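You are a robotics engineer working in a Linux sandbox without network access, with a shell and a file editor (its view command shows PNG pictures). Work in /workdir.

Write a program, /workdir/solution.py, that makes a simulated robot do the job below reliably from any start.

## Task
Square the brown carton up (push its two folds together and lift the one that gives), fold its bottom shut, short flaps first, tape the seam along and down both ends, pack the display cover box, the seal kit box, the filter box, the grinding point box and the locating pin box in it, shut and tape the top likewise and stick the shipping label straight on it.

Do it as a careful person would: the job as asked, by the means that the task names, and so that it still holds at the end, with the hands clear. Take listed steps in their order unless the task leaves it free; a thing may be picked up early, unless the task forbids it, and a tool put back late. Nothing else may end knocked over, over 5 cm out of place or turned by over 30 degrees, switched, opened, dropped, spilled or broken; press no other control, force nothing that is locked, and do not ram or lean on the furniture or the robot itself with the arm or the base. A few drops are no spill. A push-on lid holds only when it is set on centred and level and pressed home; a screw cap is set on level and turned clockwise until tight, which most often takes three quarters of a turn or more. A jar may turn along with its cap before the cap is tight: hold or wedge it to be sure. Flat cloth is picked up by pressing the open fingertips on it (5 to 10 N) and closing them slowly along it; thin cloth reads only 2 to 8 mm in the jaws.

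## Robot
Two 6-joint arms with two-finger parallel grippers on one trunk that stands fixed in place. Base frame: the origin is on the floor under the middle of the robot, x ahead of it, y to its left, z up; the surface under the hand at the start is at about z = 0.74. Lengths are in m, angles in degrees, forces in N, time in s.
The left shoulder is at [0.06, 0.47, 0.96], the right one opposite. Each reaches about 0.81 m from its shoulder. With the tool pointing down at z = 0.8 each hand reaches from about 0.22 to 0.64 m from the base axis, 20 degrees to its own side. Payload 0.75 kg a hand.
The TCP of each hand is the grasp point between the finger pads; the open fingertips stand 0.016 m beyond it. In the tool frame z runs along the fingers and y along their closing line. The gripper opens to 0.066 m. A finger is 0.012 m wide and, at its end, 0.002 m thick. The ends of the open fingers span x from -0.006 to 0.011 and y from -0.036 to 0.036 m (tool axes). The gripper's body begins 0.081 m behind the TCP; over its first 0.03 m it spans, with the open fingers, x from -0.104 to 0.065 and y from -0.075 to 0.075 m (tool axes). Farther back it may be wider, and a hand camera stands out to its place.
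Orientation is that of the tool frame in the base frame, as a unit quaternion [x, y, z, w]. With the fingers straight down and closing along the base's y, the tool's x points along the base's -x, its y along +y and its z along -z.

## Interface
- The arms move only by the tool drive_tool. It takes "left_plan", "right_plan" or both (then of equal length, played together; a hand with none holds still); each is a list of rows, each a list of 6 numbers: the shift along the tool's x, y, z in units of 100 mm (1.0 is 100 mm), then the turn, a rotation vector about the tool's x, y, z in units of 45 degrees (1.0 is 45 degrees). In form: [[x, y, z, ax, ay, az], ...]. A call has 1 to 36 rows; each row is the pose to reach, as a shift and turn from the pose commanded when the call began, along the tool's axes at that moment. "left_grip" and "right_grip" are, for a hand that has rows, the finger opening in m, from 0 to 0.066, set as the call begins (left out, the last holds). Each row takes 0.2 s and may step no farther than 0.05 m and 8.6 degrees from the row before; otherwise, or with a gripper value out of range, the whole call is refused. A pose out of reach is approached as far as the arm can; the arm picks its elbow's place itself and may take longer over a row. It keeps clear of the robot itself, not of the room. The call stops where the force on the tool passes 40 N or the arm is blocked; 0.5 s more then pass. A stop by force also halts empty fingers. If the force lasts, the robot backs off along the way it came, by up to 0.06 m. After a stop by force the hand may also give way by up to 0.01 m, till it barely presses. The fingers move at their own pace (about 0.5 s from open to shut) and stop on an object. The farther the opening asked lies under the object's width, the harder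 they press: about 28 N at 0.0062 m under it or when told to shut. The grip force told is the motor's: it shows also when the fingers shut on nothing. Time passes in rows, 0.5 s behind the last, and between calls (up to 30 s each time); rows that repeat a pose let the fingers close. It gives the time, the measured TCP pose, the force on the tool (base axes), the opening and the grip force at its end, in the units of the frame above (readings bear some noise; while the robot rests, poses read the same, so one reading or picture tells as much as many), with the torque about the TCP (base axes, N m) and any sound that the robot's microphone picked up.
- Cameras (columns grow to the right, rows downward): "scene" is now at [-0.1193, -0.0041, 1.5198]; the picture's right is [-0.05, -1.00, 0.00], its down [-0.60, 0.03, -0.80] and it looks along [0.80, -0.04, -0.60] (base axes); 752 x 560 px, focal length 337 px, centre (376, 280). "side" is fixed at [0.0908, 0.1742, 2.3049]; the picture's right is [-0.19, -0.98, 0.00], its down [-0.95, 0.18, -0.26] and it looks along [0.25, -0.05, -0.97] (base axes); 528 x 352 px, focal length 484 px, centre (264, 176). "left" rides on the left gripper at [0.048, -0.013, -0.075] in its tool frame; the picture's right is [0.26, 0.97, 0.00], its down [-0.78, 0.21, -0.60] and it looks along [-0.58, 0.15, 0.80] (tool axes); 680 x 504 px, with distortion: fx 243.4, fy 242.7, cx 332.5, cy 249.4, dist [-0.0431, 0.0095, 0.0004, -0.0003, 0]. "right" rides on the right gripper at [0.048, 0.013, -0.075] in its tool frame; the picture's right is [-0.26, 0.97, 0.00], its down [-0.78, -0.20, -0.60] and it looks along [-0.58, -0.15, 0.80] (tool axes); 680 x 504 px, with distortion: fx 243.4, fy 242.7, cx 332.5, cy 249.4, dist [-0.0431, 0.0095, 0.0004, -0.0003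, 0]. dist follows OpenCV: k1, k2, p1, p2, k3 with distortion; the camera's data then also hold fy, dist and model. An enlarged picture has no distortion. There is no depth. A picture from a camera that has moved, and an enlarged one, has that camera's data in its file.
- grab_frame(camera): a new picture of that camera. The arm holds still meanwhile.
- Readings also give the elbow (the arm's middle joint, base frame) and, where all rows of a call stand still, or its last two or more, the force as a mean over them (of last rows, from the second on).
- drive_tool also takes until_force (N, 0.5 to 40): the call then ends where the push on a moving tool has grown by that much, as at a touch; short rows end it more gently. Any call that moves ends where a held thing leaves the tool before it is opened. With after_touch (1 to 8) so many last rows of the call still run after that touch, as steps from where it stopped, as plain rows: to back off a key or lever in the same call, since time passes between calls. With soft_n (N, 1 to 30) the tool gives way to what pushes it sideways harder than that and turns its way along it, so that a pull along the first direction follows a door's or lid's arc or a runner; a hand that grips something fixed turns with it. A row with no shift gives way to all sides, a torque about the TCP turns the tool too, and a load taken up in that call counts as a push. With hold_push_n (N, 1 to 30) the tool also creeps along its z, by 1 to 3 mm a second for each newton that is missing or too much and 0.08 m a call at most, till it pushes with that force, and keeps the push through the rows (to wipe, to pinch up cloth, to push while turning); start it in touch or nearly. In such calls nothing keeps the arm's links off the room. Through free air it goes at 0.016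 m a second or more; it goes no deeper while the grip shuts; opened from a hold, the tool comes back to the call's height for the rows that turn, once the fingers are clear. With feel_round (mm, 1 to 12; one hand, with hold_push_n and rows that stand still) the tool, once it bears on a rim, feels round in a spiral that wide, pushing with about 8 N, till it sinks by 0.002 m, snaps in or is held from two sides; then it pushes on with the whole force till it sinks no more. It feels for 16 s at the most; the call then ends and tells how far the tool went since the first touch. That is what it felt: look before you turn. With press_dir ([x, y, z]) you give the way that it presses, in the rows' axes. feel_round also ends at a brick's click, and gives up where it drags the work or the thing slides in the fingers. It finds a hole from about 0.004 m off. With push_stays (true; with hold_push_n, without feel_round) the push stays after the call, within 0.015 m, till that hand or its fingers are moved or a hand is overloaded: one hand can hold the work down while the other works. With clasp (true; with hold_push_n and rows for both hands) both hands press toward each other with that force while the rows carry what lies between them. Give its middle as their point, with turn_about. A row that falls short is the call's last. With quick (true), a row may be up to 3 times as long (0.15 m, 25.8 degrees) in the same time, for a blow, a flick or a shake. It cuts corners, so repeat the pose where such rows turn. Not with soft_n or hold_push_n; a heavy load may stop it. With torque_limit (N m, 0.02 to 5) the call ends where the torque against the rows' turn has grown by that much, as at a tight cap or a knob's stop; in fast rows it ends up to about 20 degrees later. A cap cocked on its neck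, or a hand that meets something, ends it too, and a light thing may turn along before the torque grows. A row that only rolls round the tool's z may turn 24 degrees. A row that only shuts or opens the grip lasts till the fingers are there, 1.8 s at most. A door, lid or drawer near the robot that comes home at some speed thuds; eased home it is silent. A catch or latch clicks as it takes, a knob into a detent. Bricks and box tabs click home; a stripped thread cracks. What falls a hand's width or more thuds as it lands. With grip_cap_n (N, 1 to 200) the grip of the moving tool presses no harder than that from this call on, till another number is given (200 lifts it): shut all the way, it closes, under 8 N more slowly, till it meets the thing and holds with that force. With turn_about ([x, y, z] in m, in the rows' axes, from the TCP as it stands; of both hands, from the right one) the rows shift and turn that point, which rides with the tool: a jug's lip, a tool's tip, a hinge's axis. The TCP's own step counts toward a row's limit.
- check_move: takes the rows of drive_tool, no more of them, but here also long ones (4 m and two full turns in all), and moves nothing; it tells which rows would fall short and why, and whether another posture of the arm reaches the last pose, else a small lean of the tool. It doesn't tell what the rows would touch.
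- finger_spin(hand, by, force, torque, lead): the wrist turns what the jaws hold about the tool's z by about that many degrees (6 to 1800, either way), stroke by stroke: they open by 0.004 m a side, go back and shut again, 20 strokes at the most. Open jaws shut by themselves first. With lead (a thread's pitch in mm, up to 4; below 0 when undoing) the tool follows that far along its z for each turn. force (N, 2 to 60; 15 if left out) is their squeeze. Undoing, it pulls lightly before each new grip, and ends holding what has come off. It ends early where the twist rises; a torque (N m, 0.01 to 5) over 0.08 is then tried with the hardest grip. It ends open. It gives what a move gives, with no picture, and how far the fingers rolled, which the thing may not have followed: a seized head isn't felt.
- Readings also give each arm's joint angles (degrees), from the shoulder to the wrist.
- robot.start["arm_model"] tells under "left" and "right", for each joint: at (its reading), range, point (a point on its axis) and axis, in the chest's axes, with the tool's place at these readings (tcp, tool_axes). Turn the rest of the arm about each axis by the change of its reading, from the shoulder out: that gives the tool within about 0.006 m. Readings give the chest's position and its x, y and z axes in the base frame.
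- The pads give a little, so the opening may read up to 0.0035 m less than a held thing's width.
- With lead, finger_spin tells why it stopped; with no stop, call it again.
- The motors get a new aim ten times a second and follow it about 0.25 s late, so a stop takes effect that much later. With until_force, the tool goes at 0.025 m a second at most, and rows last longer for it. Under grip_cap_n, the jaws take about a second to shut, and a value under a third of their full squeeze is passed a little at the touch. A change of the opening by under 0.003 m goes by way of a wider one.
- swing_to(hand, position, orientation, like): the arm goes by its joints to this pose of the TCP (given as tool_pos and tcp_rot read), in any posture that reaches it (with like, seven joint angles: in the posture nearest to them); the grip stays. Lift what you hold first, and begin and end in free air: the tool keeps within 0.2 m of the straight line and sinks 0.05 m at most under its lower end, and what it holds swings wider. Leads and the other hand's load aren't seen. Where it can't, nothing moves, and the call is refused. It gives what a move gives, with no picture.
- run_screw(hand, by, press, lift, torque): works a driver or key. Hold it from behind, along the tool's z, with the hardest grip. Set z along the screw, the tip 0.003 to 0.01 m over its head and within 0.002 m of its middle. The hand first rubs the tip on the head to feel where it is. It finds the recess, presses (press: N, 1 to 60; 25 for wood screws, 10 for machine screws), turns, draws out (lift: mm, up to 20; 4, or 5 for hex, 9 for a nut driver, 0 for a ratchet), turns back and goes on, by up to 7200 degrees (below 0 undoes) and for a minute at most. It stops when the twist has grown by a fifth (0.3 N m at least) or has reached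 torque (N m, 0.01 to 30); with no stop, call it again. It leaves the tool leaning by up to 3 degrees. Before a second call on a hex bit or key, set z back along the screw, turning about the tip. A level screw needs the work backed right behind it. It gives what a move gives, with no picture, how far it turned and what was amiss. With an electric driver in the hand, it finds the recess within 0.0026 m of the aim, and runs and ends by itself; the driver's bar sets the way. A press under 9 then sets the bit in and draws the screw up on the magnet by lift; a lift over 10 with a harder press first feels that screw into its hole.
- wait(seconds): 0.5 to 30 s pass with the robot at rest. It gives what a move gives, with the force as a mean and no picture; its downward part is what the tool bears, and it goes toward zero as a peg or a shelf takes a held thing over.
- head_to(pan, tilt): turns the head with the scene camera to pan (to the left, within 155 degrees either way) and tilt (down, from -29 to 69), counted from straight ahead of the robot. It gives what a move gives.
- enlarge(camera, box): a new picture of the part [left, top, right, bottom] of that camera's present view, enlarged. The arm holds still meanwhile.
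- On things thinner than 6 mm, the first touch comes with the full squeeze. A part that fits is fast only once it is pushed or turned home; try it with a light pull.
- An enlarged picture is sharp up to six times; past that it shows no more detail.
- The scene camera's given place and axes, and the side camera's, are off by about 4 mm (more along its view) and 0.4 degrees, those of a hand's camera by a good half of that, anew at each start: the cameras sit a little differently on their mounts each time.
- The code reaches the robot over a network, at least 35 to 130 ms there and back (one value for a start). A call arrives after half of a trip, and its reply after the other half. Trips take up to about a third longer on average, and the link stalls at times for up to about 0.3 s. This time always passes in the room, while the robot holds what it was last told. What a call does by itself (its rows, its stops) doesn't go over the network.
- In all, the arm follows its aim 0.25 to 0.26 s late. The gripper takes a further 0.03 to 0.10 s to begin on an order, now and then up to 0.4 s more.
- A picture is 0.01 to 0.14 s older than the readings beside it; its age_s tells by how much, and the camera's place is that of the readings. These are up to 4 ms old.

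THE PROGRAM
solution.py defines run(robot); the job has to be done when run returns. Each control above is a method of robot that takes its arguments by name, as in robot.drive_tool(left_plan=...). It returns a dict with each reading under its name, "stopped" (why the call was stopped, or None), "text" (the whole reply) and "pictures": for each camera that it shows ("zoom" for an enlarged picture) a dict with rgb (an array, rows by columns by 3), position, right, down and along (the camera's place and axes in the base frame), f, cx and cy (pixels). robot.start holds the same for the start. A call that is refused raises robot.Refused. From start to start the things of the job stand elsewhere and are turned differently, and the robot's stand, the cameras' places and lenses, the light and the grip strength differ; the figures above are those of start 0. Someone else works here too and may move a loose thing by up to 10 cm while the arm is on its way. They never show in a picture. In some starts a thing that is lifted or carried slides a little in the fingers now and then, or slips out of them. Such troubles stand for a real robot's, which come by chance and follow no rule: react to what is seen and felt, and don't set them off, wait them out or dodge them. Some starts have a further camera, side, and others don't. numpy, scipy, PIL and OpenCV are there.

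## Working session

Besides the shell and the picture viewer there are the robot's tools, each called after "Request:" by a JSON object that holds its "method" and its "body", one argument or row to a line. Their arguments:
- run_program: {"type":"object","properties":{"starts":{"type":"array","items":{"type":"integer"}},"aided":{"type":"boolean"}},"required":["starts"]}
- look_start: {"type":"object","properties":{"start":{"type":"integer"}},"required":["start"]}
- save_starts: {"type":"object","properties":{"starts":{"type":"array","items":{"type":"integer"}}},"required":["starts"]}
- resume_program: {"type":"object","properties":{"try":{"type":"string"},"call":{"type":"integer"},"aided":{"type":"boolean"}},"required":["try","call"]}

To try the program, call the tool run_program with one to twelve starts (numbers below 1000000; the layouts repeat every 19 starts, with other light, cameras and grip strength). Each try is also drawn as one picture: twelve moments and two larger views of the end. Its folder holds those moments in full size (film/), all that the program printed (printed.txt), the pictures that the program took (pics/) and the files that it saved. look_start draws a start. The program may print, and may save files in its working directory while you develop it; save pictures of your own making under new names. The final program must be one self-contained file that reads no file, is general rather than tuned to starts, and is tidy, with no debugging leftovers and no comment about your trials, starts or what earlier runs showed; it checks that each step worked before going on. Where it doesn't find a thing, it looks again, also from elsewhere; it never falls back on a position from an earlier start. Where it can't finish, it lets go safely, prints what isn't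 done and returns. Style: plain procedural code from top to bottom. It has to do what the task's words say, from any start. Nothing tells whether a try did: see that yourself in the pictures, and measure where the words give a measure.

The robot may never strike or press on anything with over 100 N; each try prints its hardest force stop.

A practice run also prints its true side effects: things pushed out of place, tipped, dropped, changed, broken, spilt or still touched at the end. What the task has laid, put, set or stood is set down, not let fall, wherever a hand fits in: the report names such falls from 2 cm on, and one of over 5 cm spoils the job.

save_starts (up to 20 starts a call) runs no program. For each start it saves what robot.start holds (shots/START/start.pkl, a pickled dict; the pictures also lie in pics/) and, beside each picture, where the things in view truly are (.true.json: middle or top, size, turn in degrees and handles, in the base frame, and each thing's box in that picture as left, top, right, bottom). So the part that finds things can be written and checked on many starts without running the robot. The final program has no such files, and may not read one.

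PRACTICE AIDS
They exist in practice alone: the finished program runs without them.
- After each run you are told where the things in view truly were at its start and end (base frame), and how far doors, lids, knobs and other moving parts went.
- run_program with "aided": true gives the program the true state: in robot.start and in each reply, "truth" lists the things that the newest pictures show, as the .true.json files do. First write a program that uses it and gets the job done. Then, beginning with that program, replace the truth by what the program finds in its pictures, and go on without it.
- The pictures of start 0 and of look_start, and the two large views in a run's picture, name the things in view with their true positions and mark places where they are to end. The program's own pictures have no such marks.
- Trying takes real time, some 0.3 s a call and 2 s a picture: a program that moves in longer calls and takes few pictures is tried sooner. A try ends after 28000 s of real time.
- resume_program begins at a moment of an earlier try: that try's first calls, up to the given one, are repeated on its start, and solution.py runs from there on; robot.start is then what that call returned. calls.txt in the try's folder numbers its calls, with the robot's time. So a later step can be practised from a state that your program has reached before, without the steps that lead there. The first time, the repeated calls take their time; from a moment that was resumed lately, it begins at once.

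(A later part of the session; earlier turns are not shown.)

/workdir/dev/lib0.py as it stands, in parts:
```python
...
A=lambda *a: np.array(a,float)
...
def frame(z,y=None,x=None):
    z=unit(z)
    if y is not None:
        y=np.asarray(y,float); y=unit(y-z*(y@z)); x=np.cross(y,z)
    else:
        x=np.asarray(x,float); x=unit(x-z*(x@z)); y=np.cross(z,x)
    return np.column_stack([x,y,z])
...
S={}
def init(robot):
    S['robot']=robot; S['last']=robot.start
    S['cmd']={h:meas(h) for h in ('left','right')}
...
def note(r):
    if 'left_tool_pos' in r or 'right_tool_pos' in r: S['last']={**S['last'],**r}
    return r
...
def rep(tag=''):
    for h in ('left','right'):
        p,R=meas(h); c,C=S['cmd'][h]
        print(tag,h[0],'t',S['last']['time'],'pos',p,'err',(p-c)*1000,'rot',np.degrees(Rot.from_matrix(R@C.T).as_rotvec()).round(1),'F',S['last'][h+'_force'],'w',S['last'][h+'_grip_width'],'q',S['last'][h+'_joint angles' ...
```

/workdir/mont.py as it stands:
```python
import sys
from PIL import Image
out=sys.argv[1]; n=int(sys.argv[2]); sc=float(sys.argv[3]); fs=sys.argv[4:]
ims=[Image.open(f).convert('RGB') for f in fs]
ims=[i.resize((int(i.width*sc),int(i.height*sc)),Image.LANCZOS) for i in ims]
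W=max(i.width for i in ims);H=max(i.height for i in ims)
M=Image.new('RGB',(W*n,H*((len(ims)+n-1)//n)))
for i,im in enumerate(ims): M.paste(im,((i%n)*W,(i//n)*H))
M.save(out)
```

```bash
cd /workdir; d=$(ls -d runs/* | tail -1); echo $d; cat $d/printed.txt; ls $d/pics; cat $d/calls.txt
```

```text
runs/003_start0
2.2110817432403564 time: 2.2
left_tool_pos: [0.3997, 0.3479, 1.0182]
left_tcp_rot: [0.001, 1.0, 0.003, -0.011]
left_force: [-0.9, 1.0, 0.0]
left_ft_torque: [0.06, -0.06, 0.03]
left_grip_width: 0.0659
left_finger_force: 0.1
left_joint angles: [19.8, 1.6, 0.0, 96.1, 0.1, 83.6, 19.6]
left_elbow: [0.1239, 0.447, 1.2582]
right_tool_pos: [0.4974, -0.3331, 0.9277]
right_tcp_rot: [-0.004, 1.0, -0.004, -0.003]
right_force: [-7.0, -2.4, -0.7]
right_ft_torque: [0.03, -0.03, 0.06]
right_grip_width: 0.0659
right_finger_force: 0.1
right_joint angles: [17.6, 23.1, 0.0, 83.3, -0.4, 74.2, 17.2]
right_elbow: [0.2249, -0.4178, 1.2121]
right joints allow a turn about the tool's z of: [150.0, -190.0]
chest position: [-0.0001, 0.0001, 0.9601]
chest axes: [[1.0, 0.0, 0.0], [0.0, 1.0, 0.0], [0.0, 0.0, 1.0]]
head pan, tilt: [-2.7, 37.2] dict_keys(['stopped', 'text', 'time', 'left_tool_pos', 'left_tcp_rot', 'left_force', 'left_ft_torque', 'left_grip_width', 'left_finger_force', 'left_joint angles', 'left_elbow', 'right_tool_pos', 'right_tcp_rot', 'right_force', 'right_ft_torque', 'right_grip_width', 'right_finger_force', 'right_joint angles', 'right_elbow', "right joints allow a turn about the tool's z of", 'chest position', 'chest axes', 'head pan, tilt', 'pictures']) dict_keys([])
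 l t 2.2 pos [0.3997 0.3479 1.0182] err [-0.2  0.   0.1] rot [0.  0.1 0. ] F [-0.9, 1.0, 0.0] w 0.0659 q [19.8, 1.6, 0.0, 96.1, 0.1, 83.6, 19.6]
 r t 2.2 pos [ 0.4974 -0.3331  0.9277] err [-2.6 -3.1 -2.3] rot [-0.5  0.3  0.5] F [-7.0, -2.4, -0.7] w 0.0659 q [17.6, 23.1, 0.0, 83.3, -0.4, 74.2, 17.2]
3.937650442123413 taken dict_keys(['stopped', 'text', 'taken', 'pictures'])
right hand would fall short: row 1 (row 1: the arm is stretched; short by 0.377 m and 0.0 degrees; no clear posture reaches the last pose from here) dict_keys(['stopped', 'text', 'right hand would fall short', 'pictures'])
every row is in reach dict_keys(['stopped', 'text', 'every row is in reach', 'pictures'])
time: 3.7
left_tool_pos: [0.3998, 0.3478, 1.0183]
left_tcp_rot: [0.001, 1.0, 0.003, -0.011]
left_force: [-2.8, 0.7, -0.9]
left_ft_torque: [0.01, -0.07, 0.0]
left_grip_width: 0.0659
left_finger_force: 0.0
left_joint angles: [19.8, 1.6, 0.0, 96.1, 0.1, 83.6, 19.6]
left_elbow: [0.1239, 0.447, 1.2582]
right_tool_pos: [0.4986, -0.334, 0.9281]
right_tcp_rot: [-0.001, 1.0, -0.008, -0.002]
right_force: [-6.9, -2.1, -1.2]
right_ft_torque: [0.05, -0.04, 0.06]
right_grip_width: 0.0659
right_finger_force: 0.0
right_joint angles: [17.6, 23.2, 0.0, 83.1, -0.8, 74.2, 17.6]
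right_elbow: [0.2249, -0.4178, 1.2121]
chest position: [-0.0001, 0.0001, 0.9601]
chest axes: [[1.0, 0.0, 0.0], [0.0, 1.0, 0.0], [0.0, 0.0, 1.0]]
head pan, tilt: [-20.0, 48.0] dict_keys(['stopped', 'text', 'time', 'left_tool_pos', 'left_tcp_rot', 'left_force', 'left_ft_torque', 'left_grip_width', 'left_finger_force', 'left_joint angles', 'left_elbow', 'right_tool_pos', 'right_tcp_rot', 'right_force', 'right_ft_torque', 'right_grip_width', 'right_finger_force', 'right_joint angles', 'right_elbow', 'chest position', 'chest axes', 'head pan, tilt', 'pictures']) dict_keys([])
time: 5.8
left_tool_pos: [0.3999, 0.3478, 1.0183]
left_tcp_rot: [0.001, 1.0, 0.003, -0.011]
left_force: [-0.6, 0.8, -0.6]
left_ft_torque: [0.03, -0.08, -0.01]
left_grip_width: 0.0659
left_finger_force: 0.1
left_joint angles: [19.7, 1.6, 0.0, 96.1, 0.1, 83.6, 19.6]
left_elbow: [0.1239, 0.447, 1.2582]
right_tool_pos: [0.5437, -0.4193, 0.8909]
right_tcp_rot: [-0.706, 0.708, 0.009, -0.01]
right_force: [-8.7, -0.9, -0.5]
right_ft_torque: [-0.05, 0.07, -0.09]
right_grip_width: 0.0659
right_finger_force: 0.2
right_joint angles: [6.0, 31.3, 0.0, 77.0, 0.1, 73.2, -83.9]
right_elbow: [0.2661, -0.4491, 1.1849]
chest position: [-0.0001, 0.0001, 0.9601]
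chest axes: [[1.0, 0.0, 0.0], [0.0, 1.0, 0.0], [0.0, 0.0, 1.0]]
head pan, tilt: [-20.0, 48.1]
 l t 5.8 pos [0.3999 0.3478 1.0183] err [ 0.  -0.1  0.2] rot [0.  0.1 0. ] F [-0.6, 0.8, -0.6] w 0.0659 q [19.7, 1.6, 0.0, 96.1, 0.1, 83.6, 19.6]
 r t 5.8 pos [ 0.5437 -0.4193  0.8909] err [-6.3  0.7 -9.1] rot [-0.1  1.5 -0.2] F [-8.7, -0.9, -0.5] w 0.0659 q [6.0, 31.3, 0.0, 77.0, 0.1, 73.2, -83.9]
 l t 9.0 pos [0.4    0.3478 1.0185] err [ 0.1 -0.1  0.4] rot [0. 0. 0.] F [-1.5, 0.6, 0.0] w 0.0659 q [19.7, 1.6, 0.0, 96.0, 0.1, 83.6, 19.6]
 r t 9.0 pos [ 0.3494 -0.3522  0.8932] err [-0.6 -2.2 -6.8] rot [-0.3  1.3  0.3] F [5.3, 1.6, -0.3] w 0.0 q [22.0, 1.4, 0.0, 122.1, 0.2, 57.7, 21.6]
STOP stopped in row 9 (right hand): the force on the tool changed by as much as was asked; the commanded pose now lies on the row's line, as far along as the tool got
time: 15.8
left_tool_pos: [0.4001, 0.3477, 1.0186]
left_tcp_rot: [0.001, 1.0, 0.003, -0.01]
left_force: [-1.0, 1.3, 0.4]
left_ft_torque: [0.02, 0.01, 0.01]
left_grip_width: 0.0659
left_finger_force: 0.0
left_joint angles: [19.7, 1.6, 0.0, 96.0, 0.1, 83.6, 19.6]
left_elbow: [0.1239, 0.447, 1.2582]
right_tool_pos: [0.3685, -0.3741, 0.7563]
right_tcp_rot: [-0.001, 1.0, 0.0, -0.007]
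right_force: [-0.4, 0.0, -0.4]
right_ft_torque: [-0.01, -0.1, 0.06]
right_grip_width: 0.0
right_finger_force: 21.5
right_joint angles: [17.1, 22.9, 0.0, 126.2, 0.5, 31.8, 16.6]
right_elbow: [0.2241, -0.4191, 1.2132]
right joints allow a turn about the tool's z of: [160.0, -190.0]
chest position: [-0.0001, 0.0001, 0.9601]
chest axes: [[1.0, 0.0, 0.0], [0.0, 1.0, 0.0], [0.0, 0.0, 1.0]]
head pan, tilt: [-20.0, 48.1]
stopped in row 9 (right hand): the force on the tool changed by as much as was asked; the commanded pose now lies on the row's line, as far along as the tool got
 l t 15.8 pos [0.4001 0.3477 1.0186] err [ 0.2 -0.2  0.5] rot [0. 0. 0.] F [-1.0, 1.3, 0.4] w 0.0659 q [19.7, 1.6, 0.0, 96.0, 0.1, 83.6, 19.6]
 r t 15.8 pos [ 0.3685 -0.3741  0.7563] err [0. 0. 0.] rot [0. 0. 0.] F [-0.4, 0.0, -0.4] w 0.0 q [17.1, 22.9, 0.0, 126.2, 0.5, 31.8, 16.6]
time: 16.6
left_tool_pos: [0.4001, 0.3477, 1.0186]
left_tcp_rot: [0.001, 1.0, 0.003, -0.01]
left_force: [-1.2, 0.7, 0.3]
left_mean force: [-0.96, 0.33, -0.44]
left_ft_torque: [0.04, -0.05, 0.01]
left_grip_width: 0.0659
left_finger_force: 0.1
left_joint angles: [19.7, 1.6, 0.0, 96.0, 0.1, 83.6, 19.6]
left_elbow: [0.1239, 0.447, 1.2582]
right_tool_pos: [0.3681, -0.3742, 0.7564]
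right_tcp_rot: [-0.001, 1.0, 0.0, -0.008]
right_force: [-0.4, 1.1, 0.0]
right_mean force: [-0.98, 0.32, -0.54]
right_ft_torque: [0.04, -0.05, -0.02]
right_grip_width: 0.0
right_finger_force: 21.7
right_joint angles: [17.1, 22.9, 0.0, 126.2, 0.5, 31.9, 16.6]
right_elbow: [0.2241, -0.4191, 1.2132]
right joints allow a turn about the tool's z of: [160.0, -190.0]
chest position: [-0.0001, 0.0001, 0.9601]
chest axes: [[1.0, 0.0, 0.0], [0.0, 1.0, 0.0], [0.0, 0.0, 1.0]]
head pan, tilt: [-20.0, 48.1]
 l t 16.6 pos [0.4001 0.3477 1.0186] err [ 0.2 -0.2  0.5] rot [0. 0. 0.] F [-1.2, 0.7, 0.3] w 0.0659 q [19.7, 1.6, 0.0, 96.0, 0.1, 83.6, 19.6]
 r t 16.6 pos [ 0.3681 -0.3742  0.7564] err [-0.4 -0.1  0.1] rot [-0.   0.1  0. ] F [-0.4, 1.1, 0.0] w 0.0 q [17.1, 22.9, 0.0, 126.2, 0.5, 31.9, 16.6]
time: 18.1
left_tool_pos: [0.4002, 0.3477, 1.0186]
left_tcp_rot: [0.001, 1.0, 0.003, -0.01]
left_force: [-1.0, 0.7, -0.4]
left_mean force: [-0.95, 0.25, -0.54]
left_ft_torque: [-0.01, -0.05, -0.01]
left_grip_width: 0.0659
left_finger_force: 0.1
left_joint angles: [19.7, 1.7, 0.0, 96.0, 0.1, 83.6, 19.6]
left_elbow: [0.1239, 0.447, 1.2582]
right_tool_pos: [0.3682, -0.3742, 0.7564]
right_tcp_rot: [-0.001, 1.0, 0.0, -0.008]
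right_force: [-0.2, -0.3, -0.4]
right_mean force: [-1.0, 0.44, -0.43]
right_ft_torque: [0.02, -0.04, -0.05]
right_grip_width: 0.0
right_finger_force: 21.7
right_joint angles: [17.1, 22.9, 0.0, 126.1, 0.5, 31.9, 16.6]
right_elbow: [0.224, -0.4201, 1.213]
chest position: [-0.0001, 0.0001, 0.9601]
chest axes: [[1.0, 0.0, 0.0], [0.0, 1.0, 0.0], [0.0, 0.0, 1.0]]
head pan, tilt: [-20.0, 48.1]
000_left.json
000_left.png
000_right.json
000_right.png
000_scene.json
000_scene.png
000_side.json
000_side.png
002_right.json
002_right.png
008_right.json
008_right.png
009_scene.json
009_scene.png
1 2.2 s drive_tool
2 2.3 s grab_frame
3 2.3 s check_move
4 2.4 s check_move
5 3.7 s head_to
6 5.8 s swing_to
7 5.9 s grab_frame
8 6.0 s grab_frame
9 9.0 s drive_tool
10 15.8 s drive_tool
11 16.6 s drive_tool
12 18.1 s wait
```

```bash
cd /workdir/runs/003_start0/pics; python3 /workdir/mont.py /tmp/a.png 3 1 002_right.png 008_right.png 009_scene.png; python3 -c "import mujoco" ; python3 -c "import cv2,scipy,numpy;print(cv2.__version__,scipy.__version__,numpy.__version__)"; pip list 2>/dev/null | head -40; which gcc g++ cc
```

```text
4.12.0 1.16.1 2.3.5which: no gcc in (/usr/local/sbin:/usr/local/bin:/usr/sbin:/usr/bin:/sbin:/bin)
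which: no g++ in (/usr/local/sbin:/usr/local/bin:/usr/sbin:/usr/bin:/sbin:/bin)
which: no cc in (/usr/local/sbin:/usr/local/bin:/usr/sbin:/usr/bin:/sbin:/bin)
```

View /tmp/a.png

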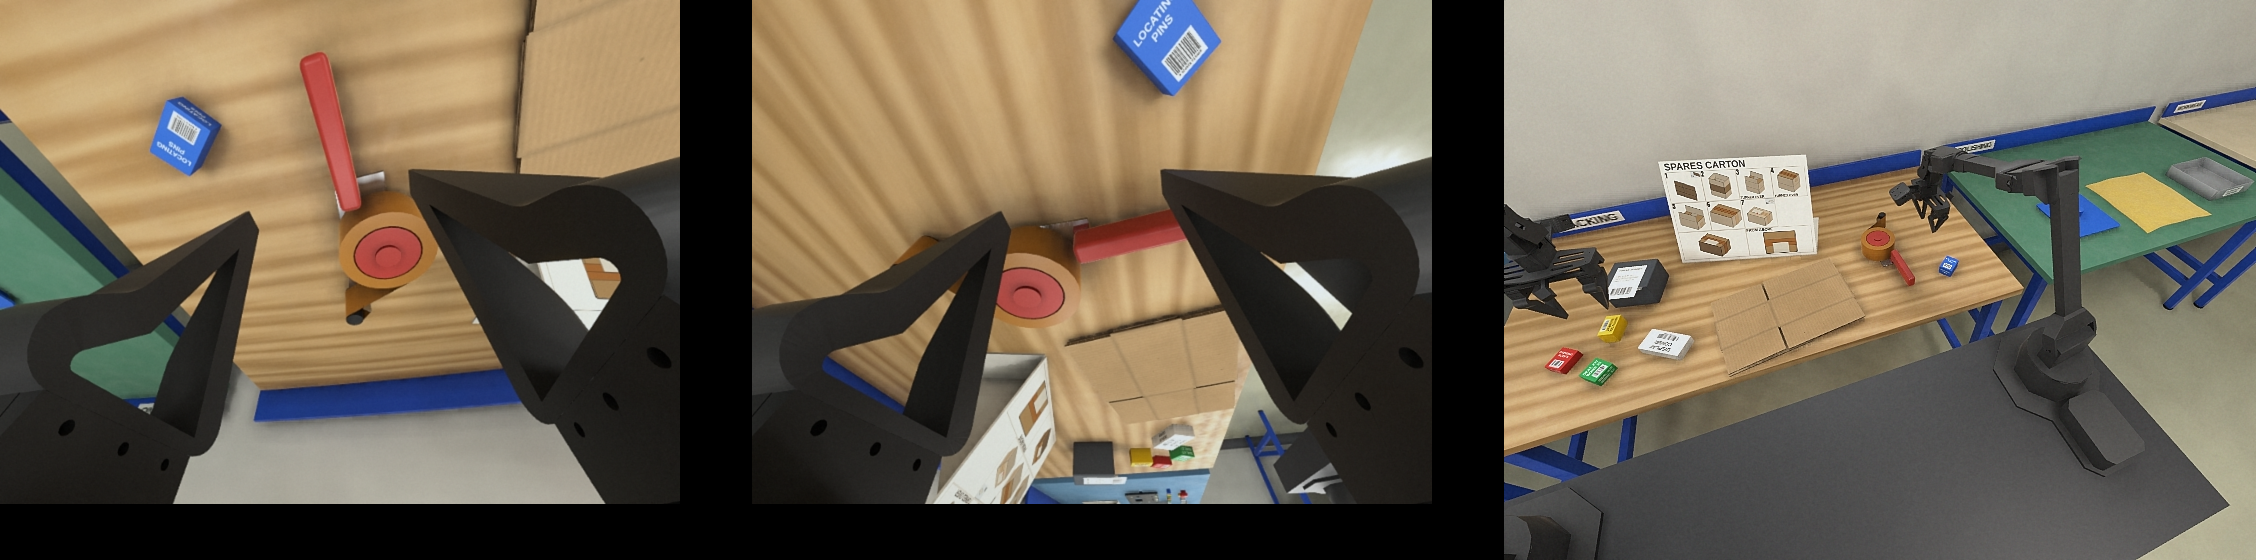

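```bash
cd /workdir; cat >> dev/lib0.py <<'EOF'
import builtins
def print(*a):
    with open('log.txt','a') as f: builtins.print(*a,file=f)
def project(pic,P):
    d=np.asarray(P,float)-pic['position']
    u,v,w=d@pic['right'],d@pic['down'],d@pic['along']
    return np.stack([pic['cx']+pic['f']*u/w,pic['cy']+pic['f']*v/w],-1)
def swing(h,pose,**kw):
    r=note(S['robot'].swing_to(hand=h,position=[float(v) for v in pose[0]],orientation=[float(v) for v in Rot.from_matrix(pose[1]).as_quat()],**kw))
    S['cmd'][h]=pose
    if r['stopped']: print('SWING STOP',r['stopped'])
    return r
def shot(cam='scene'):
    r=S['robot'].grab_frame(camera=cam); S['truth']=r.get('truth'); return r['pictures'][cam]
def zoom(P,rad,cam='scene',pic=None):
    pic=pic or S.get('view') or S['robot'].start['pictures'].get('scene') 
    c=project(pic,P); h=pic['f']*rad/((np.asarray(P)-pic['position'])@pic['along'])
    H,W=pic['rgb'].shape[:2]
    box=[max(0,c[0]-h*W/H),max(0,c[1]-h),min(W,c[0]+h*W/H),min(H,c[1]+h)]
    r=S['robot'].enlarge(camera=cam,box=[int(round(v)) for v in box]); S['truth']=r.get('truth')
    return r['pictures']['zoom']
def head(pan,tilt):
    note(S['robot'].head_to(pan=pan,tilt=tilt)); S['view']=shot()
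def truth(tag=''):
    for t in S.get('truth') or []:
        if 'carton' in t['name'] or 'gun' in t['name'] or 'tape' in t['name'] or 'shipping' in t['name']:
            print(tag,{k:v for k,v in t.items() if k not in('box','shut_open','moves','handles')})
D=frame([0,0,-1],y=[0,1,0])
X,Y,Z=np.eye(3)
EOF
cat > dev/e.py <<'EOF'
def aimcam(h,eye,at,down):
    s=1 if h=='left' else -1
    Rc=np.column_stack([[0.26*s,0.97,0],[-0.78,0.21*s,-0.6],[-0.58,0.15*s,0.8]]); u,_,v=np.linalg.svd(Rc); Rc=u@v
    W=frame(at-eye,y=down); R=W@Rc.T
    return eye-R@A(0.048,-0.013*s,-0.075),R
def run(robot):
    init(robot)
    T=A(0.70,-0.31,0.77)
    for p,z in [(A(0.70,-0.31,0.85),A(0.5,0,-0.8)),(A(0.70,-0.38,0.82),A(0.5,0.5,-0.4)),(A(0.70,-0.24,0.84),A(0.6,-0.4,-0.6)),(A(0.62,-0.31,0.88),A(0.3,0,-0.9)),(A(0.52,-0.31,0.87),A(0,0,-0.9))]:
        R=frame(z,x=[0,0,-1]) if z[0] else D
        for RR in (R,):
            try:
                swing('right',(p+A(0,0,0.03),RR)); rep()
            except robot.Refused as e: print(e); continue
            pic=shot('right')
            zoom(T,0.08,'right',pic)
EOF
cat dev/lib0.py dev/e.py > solution.py; cat > last.sh <<'EOF'
ls -d /workdir/runs/* | sort | tail -${1:-1}
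EOF
chmod +x last.sh
```

```text
(no output)
```

Request:
{"method": "run_program", "body": {
  "starts": [0]
}}

```text
start 0: the program ran to its end; ended at 14 s after 15 calls; force stops 0; side effects: none; picture: runs/004_start0/film.png
truly, at the start (base frame, m): brown carton middle [0.477, 0.098, 0.742], turned -82.0 degrees; display cover box middle [0.477, 0.328, 0.752], turned 59.0 degrees; brown carton inside top [0.433, 0.092, 0.818], turned -82.0 degrees; seal kit box middle [0.451, 0.477, 0.752], turned -38.0 degrees; filter box middle [0.571, 0.459, 0.758], turned 168.0 degrees; grinding point box middle [0.515, 0.562, 0.751], turned -122.0 degrees; locating pin box middle [0.475, -0.473, 0.754], turned -141.0 degrees; shipping label middle [0.674, 0.413, 0.815], turned -101.0 degrees; brown carton left bottom flap middle [0.388, 0.121, 0.748], turned to 0.0 degrees (shut 90.0, open 0.0); brown carton left wall middle [0.472, 0.133, 0.748], turned to 2.0 degrees (shut 90.0, open 0.0); brown carton left top flap middle [0.557, 0.144, 0.748], turned to 0.0 degrees (shut 90.0, open 0.0); brown carton front bottom flap middle [0.389, 0.086, 0.742], turned to 0.0 degrees (shut 90.0, open 0.0); label feeder middle [0.7, 0.407, 0.777], turned -101.0 degrees; brown carton front top flap middle [0.565, 0.11, 0.742], turned to 0.0 degrees (shut 90.0, open 0.0); red tape gun middle [0.593, -0.31, 0.769], turned 3.0 degrees
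truly, at the end (base frame, m): brown carton middle [0.477, 0.098, 0.742], turned -82.0 degrees; display cover box middle [0.477, 0.328, 0.752], turned 59.0 degrees; brown carton inside top [0.433, 0.092, 0.818], turned -82.0 degrees; seal kit box middle [0.451, 0.477, 0.752], turned -38.0 degrees; filter box middle [0.571, 0.459, 0.758], turned 168.0 degrees; grinding point box middle [0.515, 0.562, 0.751], turned -122.0 degrees; locating pin box middle [0.475, -0.473, 0.754], turned -141.0 degrees; shipping label middle [0.674, 0.413, 0.815], turned -101.0 degrees; red tape gun middle [0.593, -0.31, 0.769], turned 3.0 degrees; brown carton right wall middle [0.503, -0.086, 0.744], turned to 2.0 degrees (shut 90.0, open 0.0); brown carton right bottom flap middle [0.419, -0.097, 0.744], turned to -0.0 degrees (shut 90.0, open 0.0); brown carton right top flap middle [0.587, -0.074, 0.744], turned to -0.0 degrees (shut 90.0, open 0.0); brown carton back wall middle [0.498, -0.051, 0.751], turned to 178.0 degrees (shut 90.0, open 0.0); brown carton back bottom flap middle [0.41, -0.063, 0.751], turned to 0.0 degrees (shut 90.0, open 0.0); brown carton back top flap middle [0.586, -0.038, 0.751], turned to 0.0 degrees (shut 90.0, open 0.0); brown carton left bottom flap middle [0.388, 0.121, 0.748], turned to 0.0 degrees (shut 90.0, open 0.0)
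truly, parts that move: brown carton left bottom flap turns from 90 (shut) to 0 (open) degrees: 0 at the start, 0 to 0 on the way, 0 at the end; brown carton left wall turns from 90 (shut) to 0 (open) degrees: 2 at the start, 2 to 2 on the way, 2 at the end; brown carton left top flap turns from 90 (shut) to 0 (open) degrees: 0 at the start, 0 to 0 on the way, 0 at the end; brown carton front bottom flap turns from 90 (shut) to 0 (open) degrees: 0 at the start, 0 to 0 on the way, 0 at the end; brown carton front top flap turns from 90 (shut) to 0 (open) degrees: 0 at the start, 0 to 0 on the way, 0 at the end; brown carton back top flap turns from 90 (shut) to 0 (open) degrees: 0 at the start, 0 to 0 on the way, 0 at the end; brown carton back wall turns from 90 (shut) to 0 (open) degrees: 178 at the start, 178 to 178 on the way, 178 at the end; brown carton back bottom flap turns from 90 (shut) to 0 (open) degrees: 0 at the start, 0 to 0 on the way, 0 at the end
```

```bash
cd /workdir; d=$(./last.sh); ls $d; cat $d/log.txt $d/*/log.txt; cd $d/pics; python3 /workdir/mont.py /tmp/a.png 4 0.75 $(ls *.png | grep -v ^000)
```

```text
calls.txt
film
film.png
log.txt
pics
printed.txt
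solution.py
 l t 1.8 pos [0.3997 0.3479 1.0182] err [-0.2  0.   0.1] rot [0.  0.1 0. ] F [-0.8, 1.0, 0.0] w 0.0659 q [19.8, 1.6, 0.0, 96.1, 0.1, 83.6, 19.6]
 r t 1.8 pos [ 0.6928 -0.3102  0.8656] err [ -7.2  -0.2 -14.4] rot [-0.6  2.1  0.3] F [-10.5, -3.4, 0.9] w 0.0659 q [16.8, 49.2, 0.0, 54.8, -11.7, 47.9, 21.9]
 l t 4.5 pos [0.3998 0.3478 1.0183] err [-0.1 -0.1  0.2] rot [0.  0.1 0. ] F [-2.9, 0.8, -0.9] w 0.0659 q [19.7, 1.6, 0.0, 96.1, 0.1, 83.6, 19.6]
 r t 4.5 pos [ 0.6976 -0.3783  0.8423] err [-2.4  1.7 -7.7] rot [-0.1  0.9  0.4] F [1.0, 0.5, 1.9] w 0.0659 q [-3.5, 49.8, 0.0, 73.5, 80.2, 41.5, -106.7]
 l t 7.6 pos [0.3999 0.3478 1.0184] err [ 0.  -0.1  0.3] rot [0. 0. 0.] F [-2.4, -0.4, -1.2] w 0.0659 q [19.7, 1.6, 0.0, 96.1, 0.1, 83.6, 19.6]
 r t 7.6 pos [ 0.6987 -0.2423  0.857 ] err [ -1.3  -2.3 -13. ] rot [-1.   1.   0.1] F [1.2, 0.2, 1.8] w 0.0659 q [31.5, 70.0, 0.0, 24.0, 131.6, -69.3, -104.5]
 l t 9.3 pos [0.4    0.3477 1.0185] err [ 0.1 -0.2  0.4] rot [0. 0. 0.] F [-0.5, 0.2, -0.1] w 0.0659 q [19.7, 1.6, 0.0, 96.0, 0.1, 83.6, 19.6]
 r t 9.3 pos [ 0.6167 -0.3104  0.8876] err [ -3.3  -0.4 -22.4] rot [-0.9  2.  -0.1] F [10.4, 3.8, 0.0] w 0.0659 q [18.1, 39.3, 0.0, 65.3, 173.1, -60.4, -159.3]
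 l t 13.6 pos [0.4001 0.3477 1.0186] err [ 0.2 -0.2  0.5] rot [0. 0. 0.] F [-1.5, -0.8, -0.7] w 0.0659 q [19.7, 1.6, 0.0, 96.0, 0.1, 83.6, 19.6]
 r t 13.6 pos [ 0.517  -0.3078  0.8831] err [ -3.    2.2 -16.9] rot [-0.3  1.9  0.7] F [8.1, 3.5, -1.8] w 0.0659 q [19.4, 31.9, 0.0, 77.7, 0.3, 72.4, 18.6]cat: '/workdir/runs/004_start0/*/log.txt': No such file or directory
```

View /tmp/a.png

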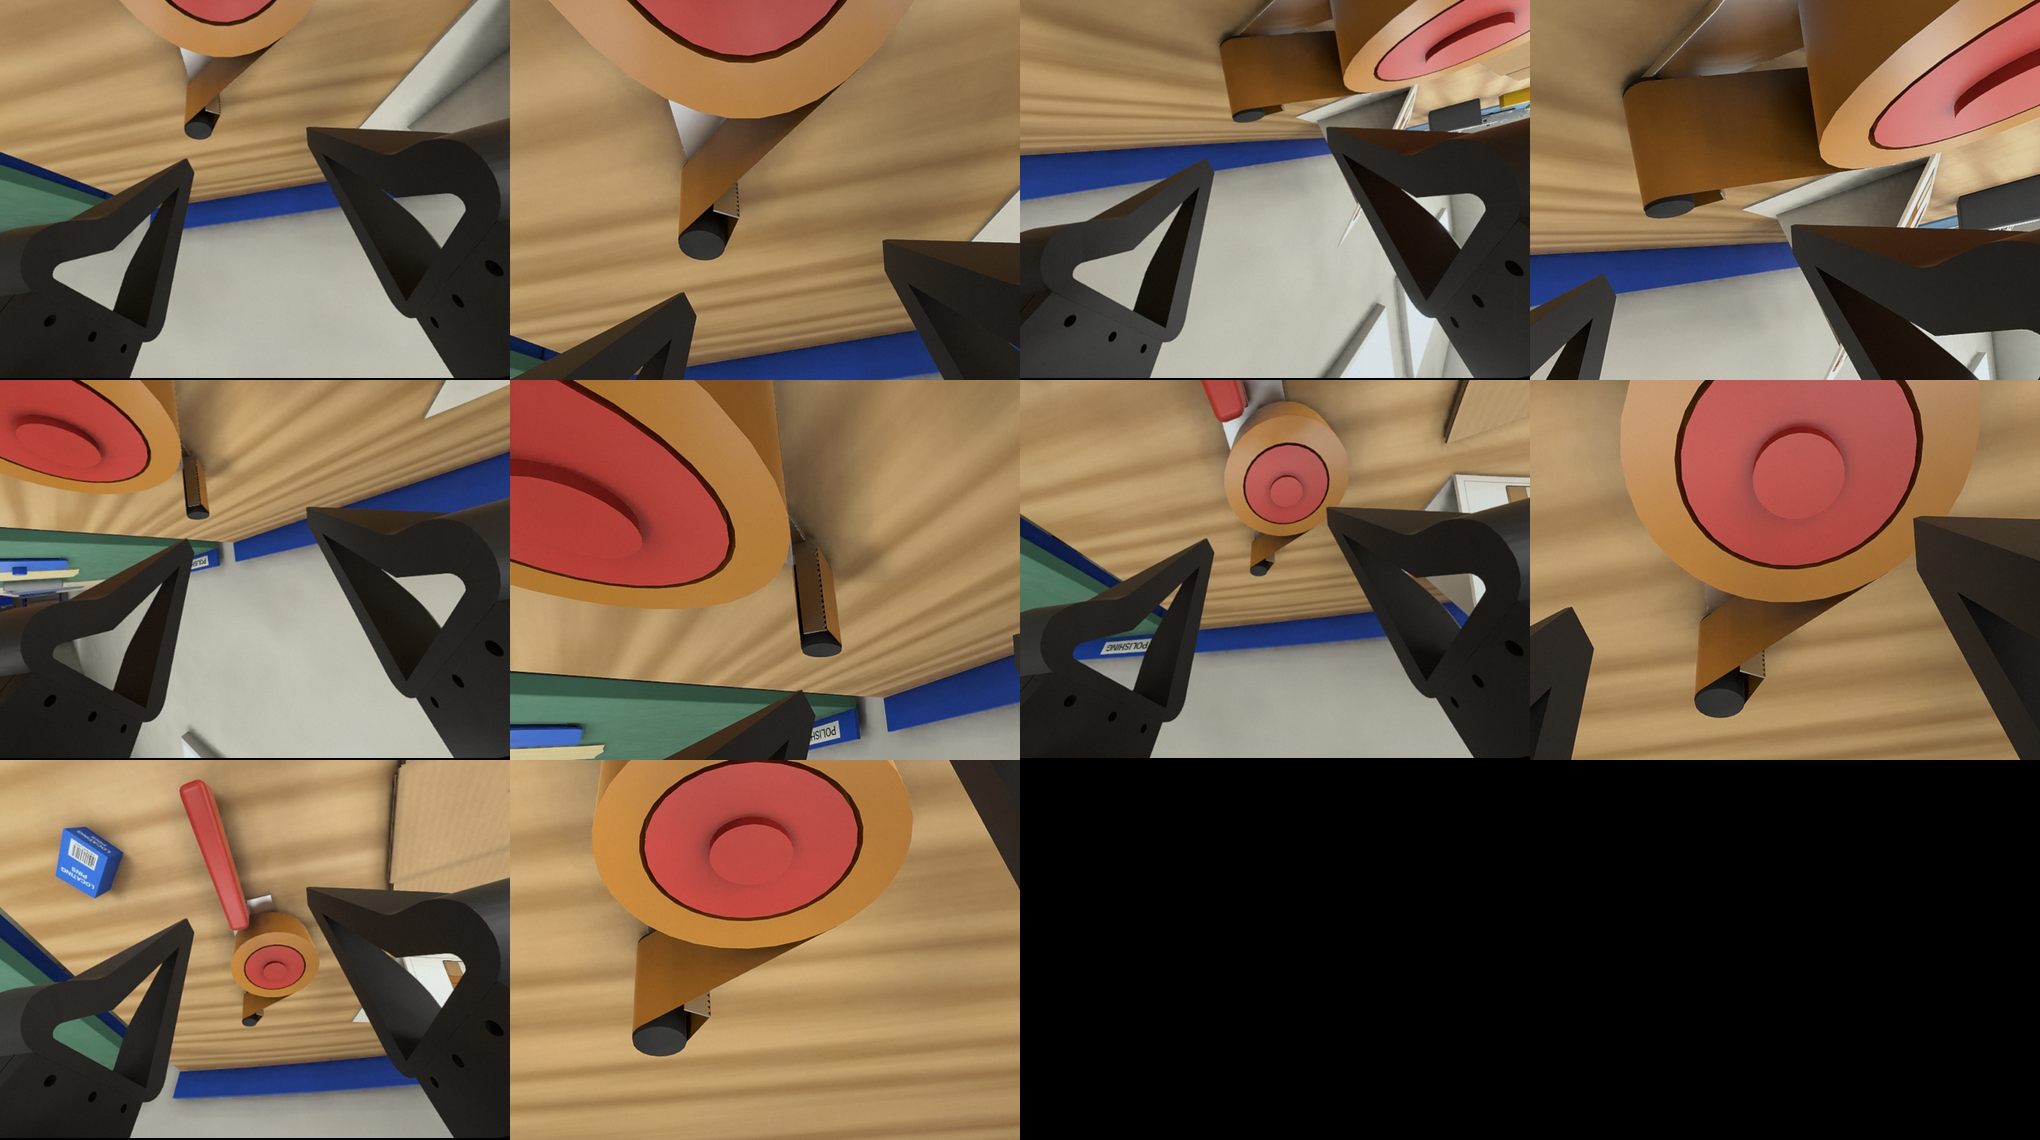

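```bash
cd /workdir; cat > dev/util.py <<'EOF'
import numpy as np, json, cv2
from PIL import Image
def load(path):
    d=json.load(open(path[:-4]+'.json'))
    d={k:(np.array(v) if isinstance(v,list) else v) for k,v in d.items()}
    d['rgb']=np.array(Image.open(path).convert('RGB')); return d
def proj(pic,P):
    d=np.asarray(P,float)-pic['position']
    u,v,w=d@pic['right'],d@pic['down'],d@pic['along']
    x,y=u/w,v/w
    if 'dist' in pic:
        k1,k2,p1,p2,k3=pic['dist']; r2=x*x+y*y; g=1+k1*r2+k2*r2*r2
        x,y=x*g+2*p1*x*y+p2*(r2+2*x*x),y*g+p1*(r2+2*y*y)+2*p2*x*y
    return np.stack([pic['cx']+pic['f']*x,pic['cy']+pic.get('fy',pic['f'])*y],-1)
def ray(pic,u,v):
    return pic['along']+pic['right']*(u-pic['cx'])/pic['f']+pic['down']*(v-pic['cy'])/pic['f']
def onz(pic,u,v,z):
    d=ray(pic,u,v); return pic['position']+d*(z-pic['position'][2])/d[2]
def topview(pic,x0,x1,y0,y1,z,res,grid=0.02):
    xs=np.arange(x1,x0,-res); ys=np.arange(y1,y0,-res)
    P=np.stack(np.broadcast_arrays(xs[:,None],ys[None,:],z),-1)
    uv=proj(pic,P).astype(np.float32)-0.5
    im=cv2.remap(pic['rgb'],uv[...,0],uv[...,1],cv2.INTER_LINEAR)
    if grid:
        o=im.copy()
        for x in np.arange(np.ceil(x0/grid)*grid,x1,grid):
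            r=int(round((x1-x)/res)); cv2.line(o,(0,r),(im.shape[1],r),(0,255,255),1); cv2.putText(im,'%.2f'%x,(0,r),0,0.4,(0,0,0));cv2.putText(o,'%.2f'%x,(0,r),0,0.4,(0,0,0))
        for y in np.arange(np.ceil(y0/grid)*grid,y1,grid):
            c=int(round((y1-y)/res)); cv2.line(o,(c,0),(c,im.shape[0]),(0,255,255),1); cv2.putText(im,'%.2f'%y,(c-15,10),0,0.35,(0,0,0));cv2.putText(o,'%.2f'%y,(c-15,10),0,0.35,(0,0,0))
        im=cv2.addWeighted(im,0.7,o,0.3,0)
    return im
EOF
python3 -c "
import sys; sys.path.insert(0,'dev')
from util import *
p=load('runs/002_start0/pics/006_zoom.png')
a=topview(p,0.42,0.78,-0.40,-0.22,0.794,0.0004)
b=topview(p,0.42,0.78,-0.40,-0.22,0.742,0.0004)
p=load('runs/002_start0/pics/009_zoom.png')
c=topview(p,0.42,0.78,-0.40,-0.22,0.794,0.0004)
p=load('runs/004_start0/pics/003_zoom.png')
d=topview(p,0.69,0.78,-0.345,-0.27,0.794,0.0001,0.01)
Image.fromarray(np.hstack([a,b,c,d[:a.shape[0]]])).save('/tmp/a.png')
ims=[]
for s in range(19):
    p=load(f'shots/{s}/pics/000_scene.png'); ims.append(topview(p,0.1,1.0,-0.75,0.85,0.74,0.0035,0.1))
ims.append(ims[0]*0)
Image.fromarray(np.vstack([np.hstack(ims[i*4:i*4+4]) for i in range(5)])).save('/tmp/b.png')
"
```

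```text
(no output)
```

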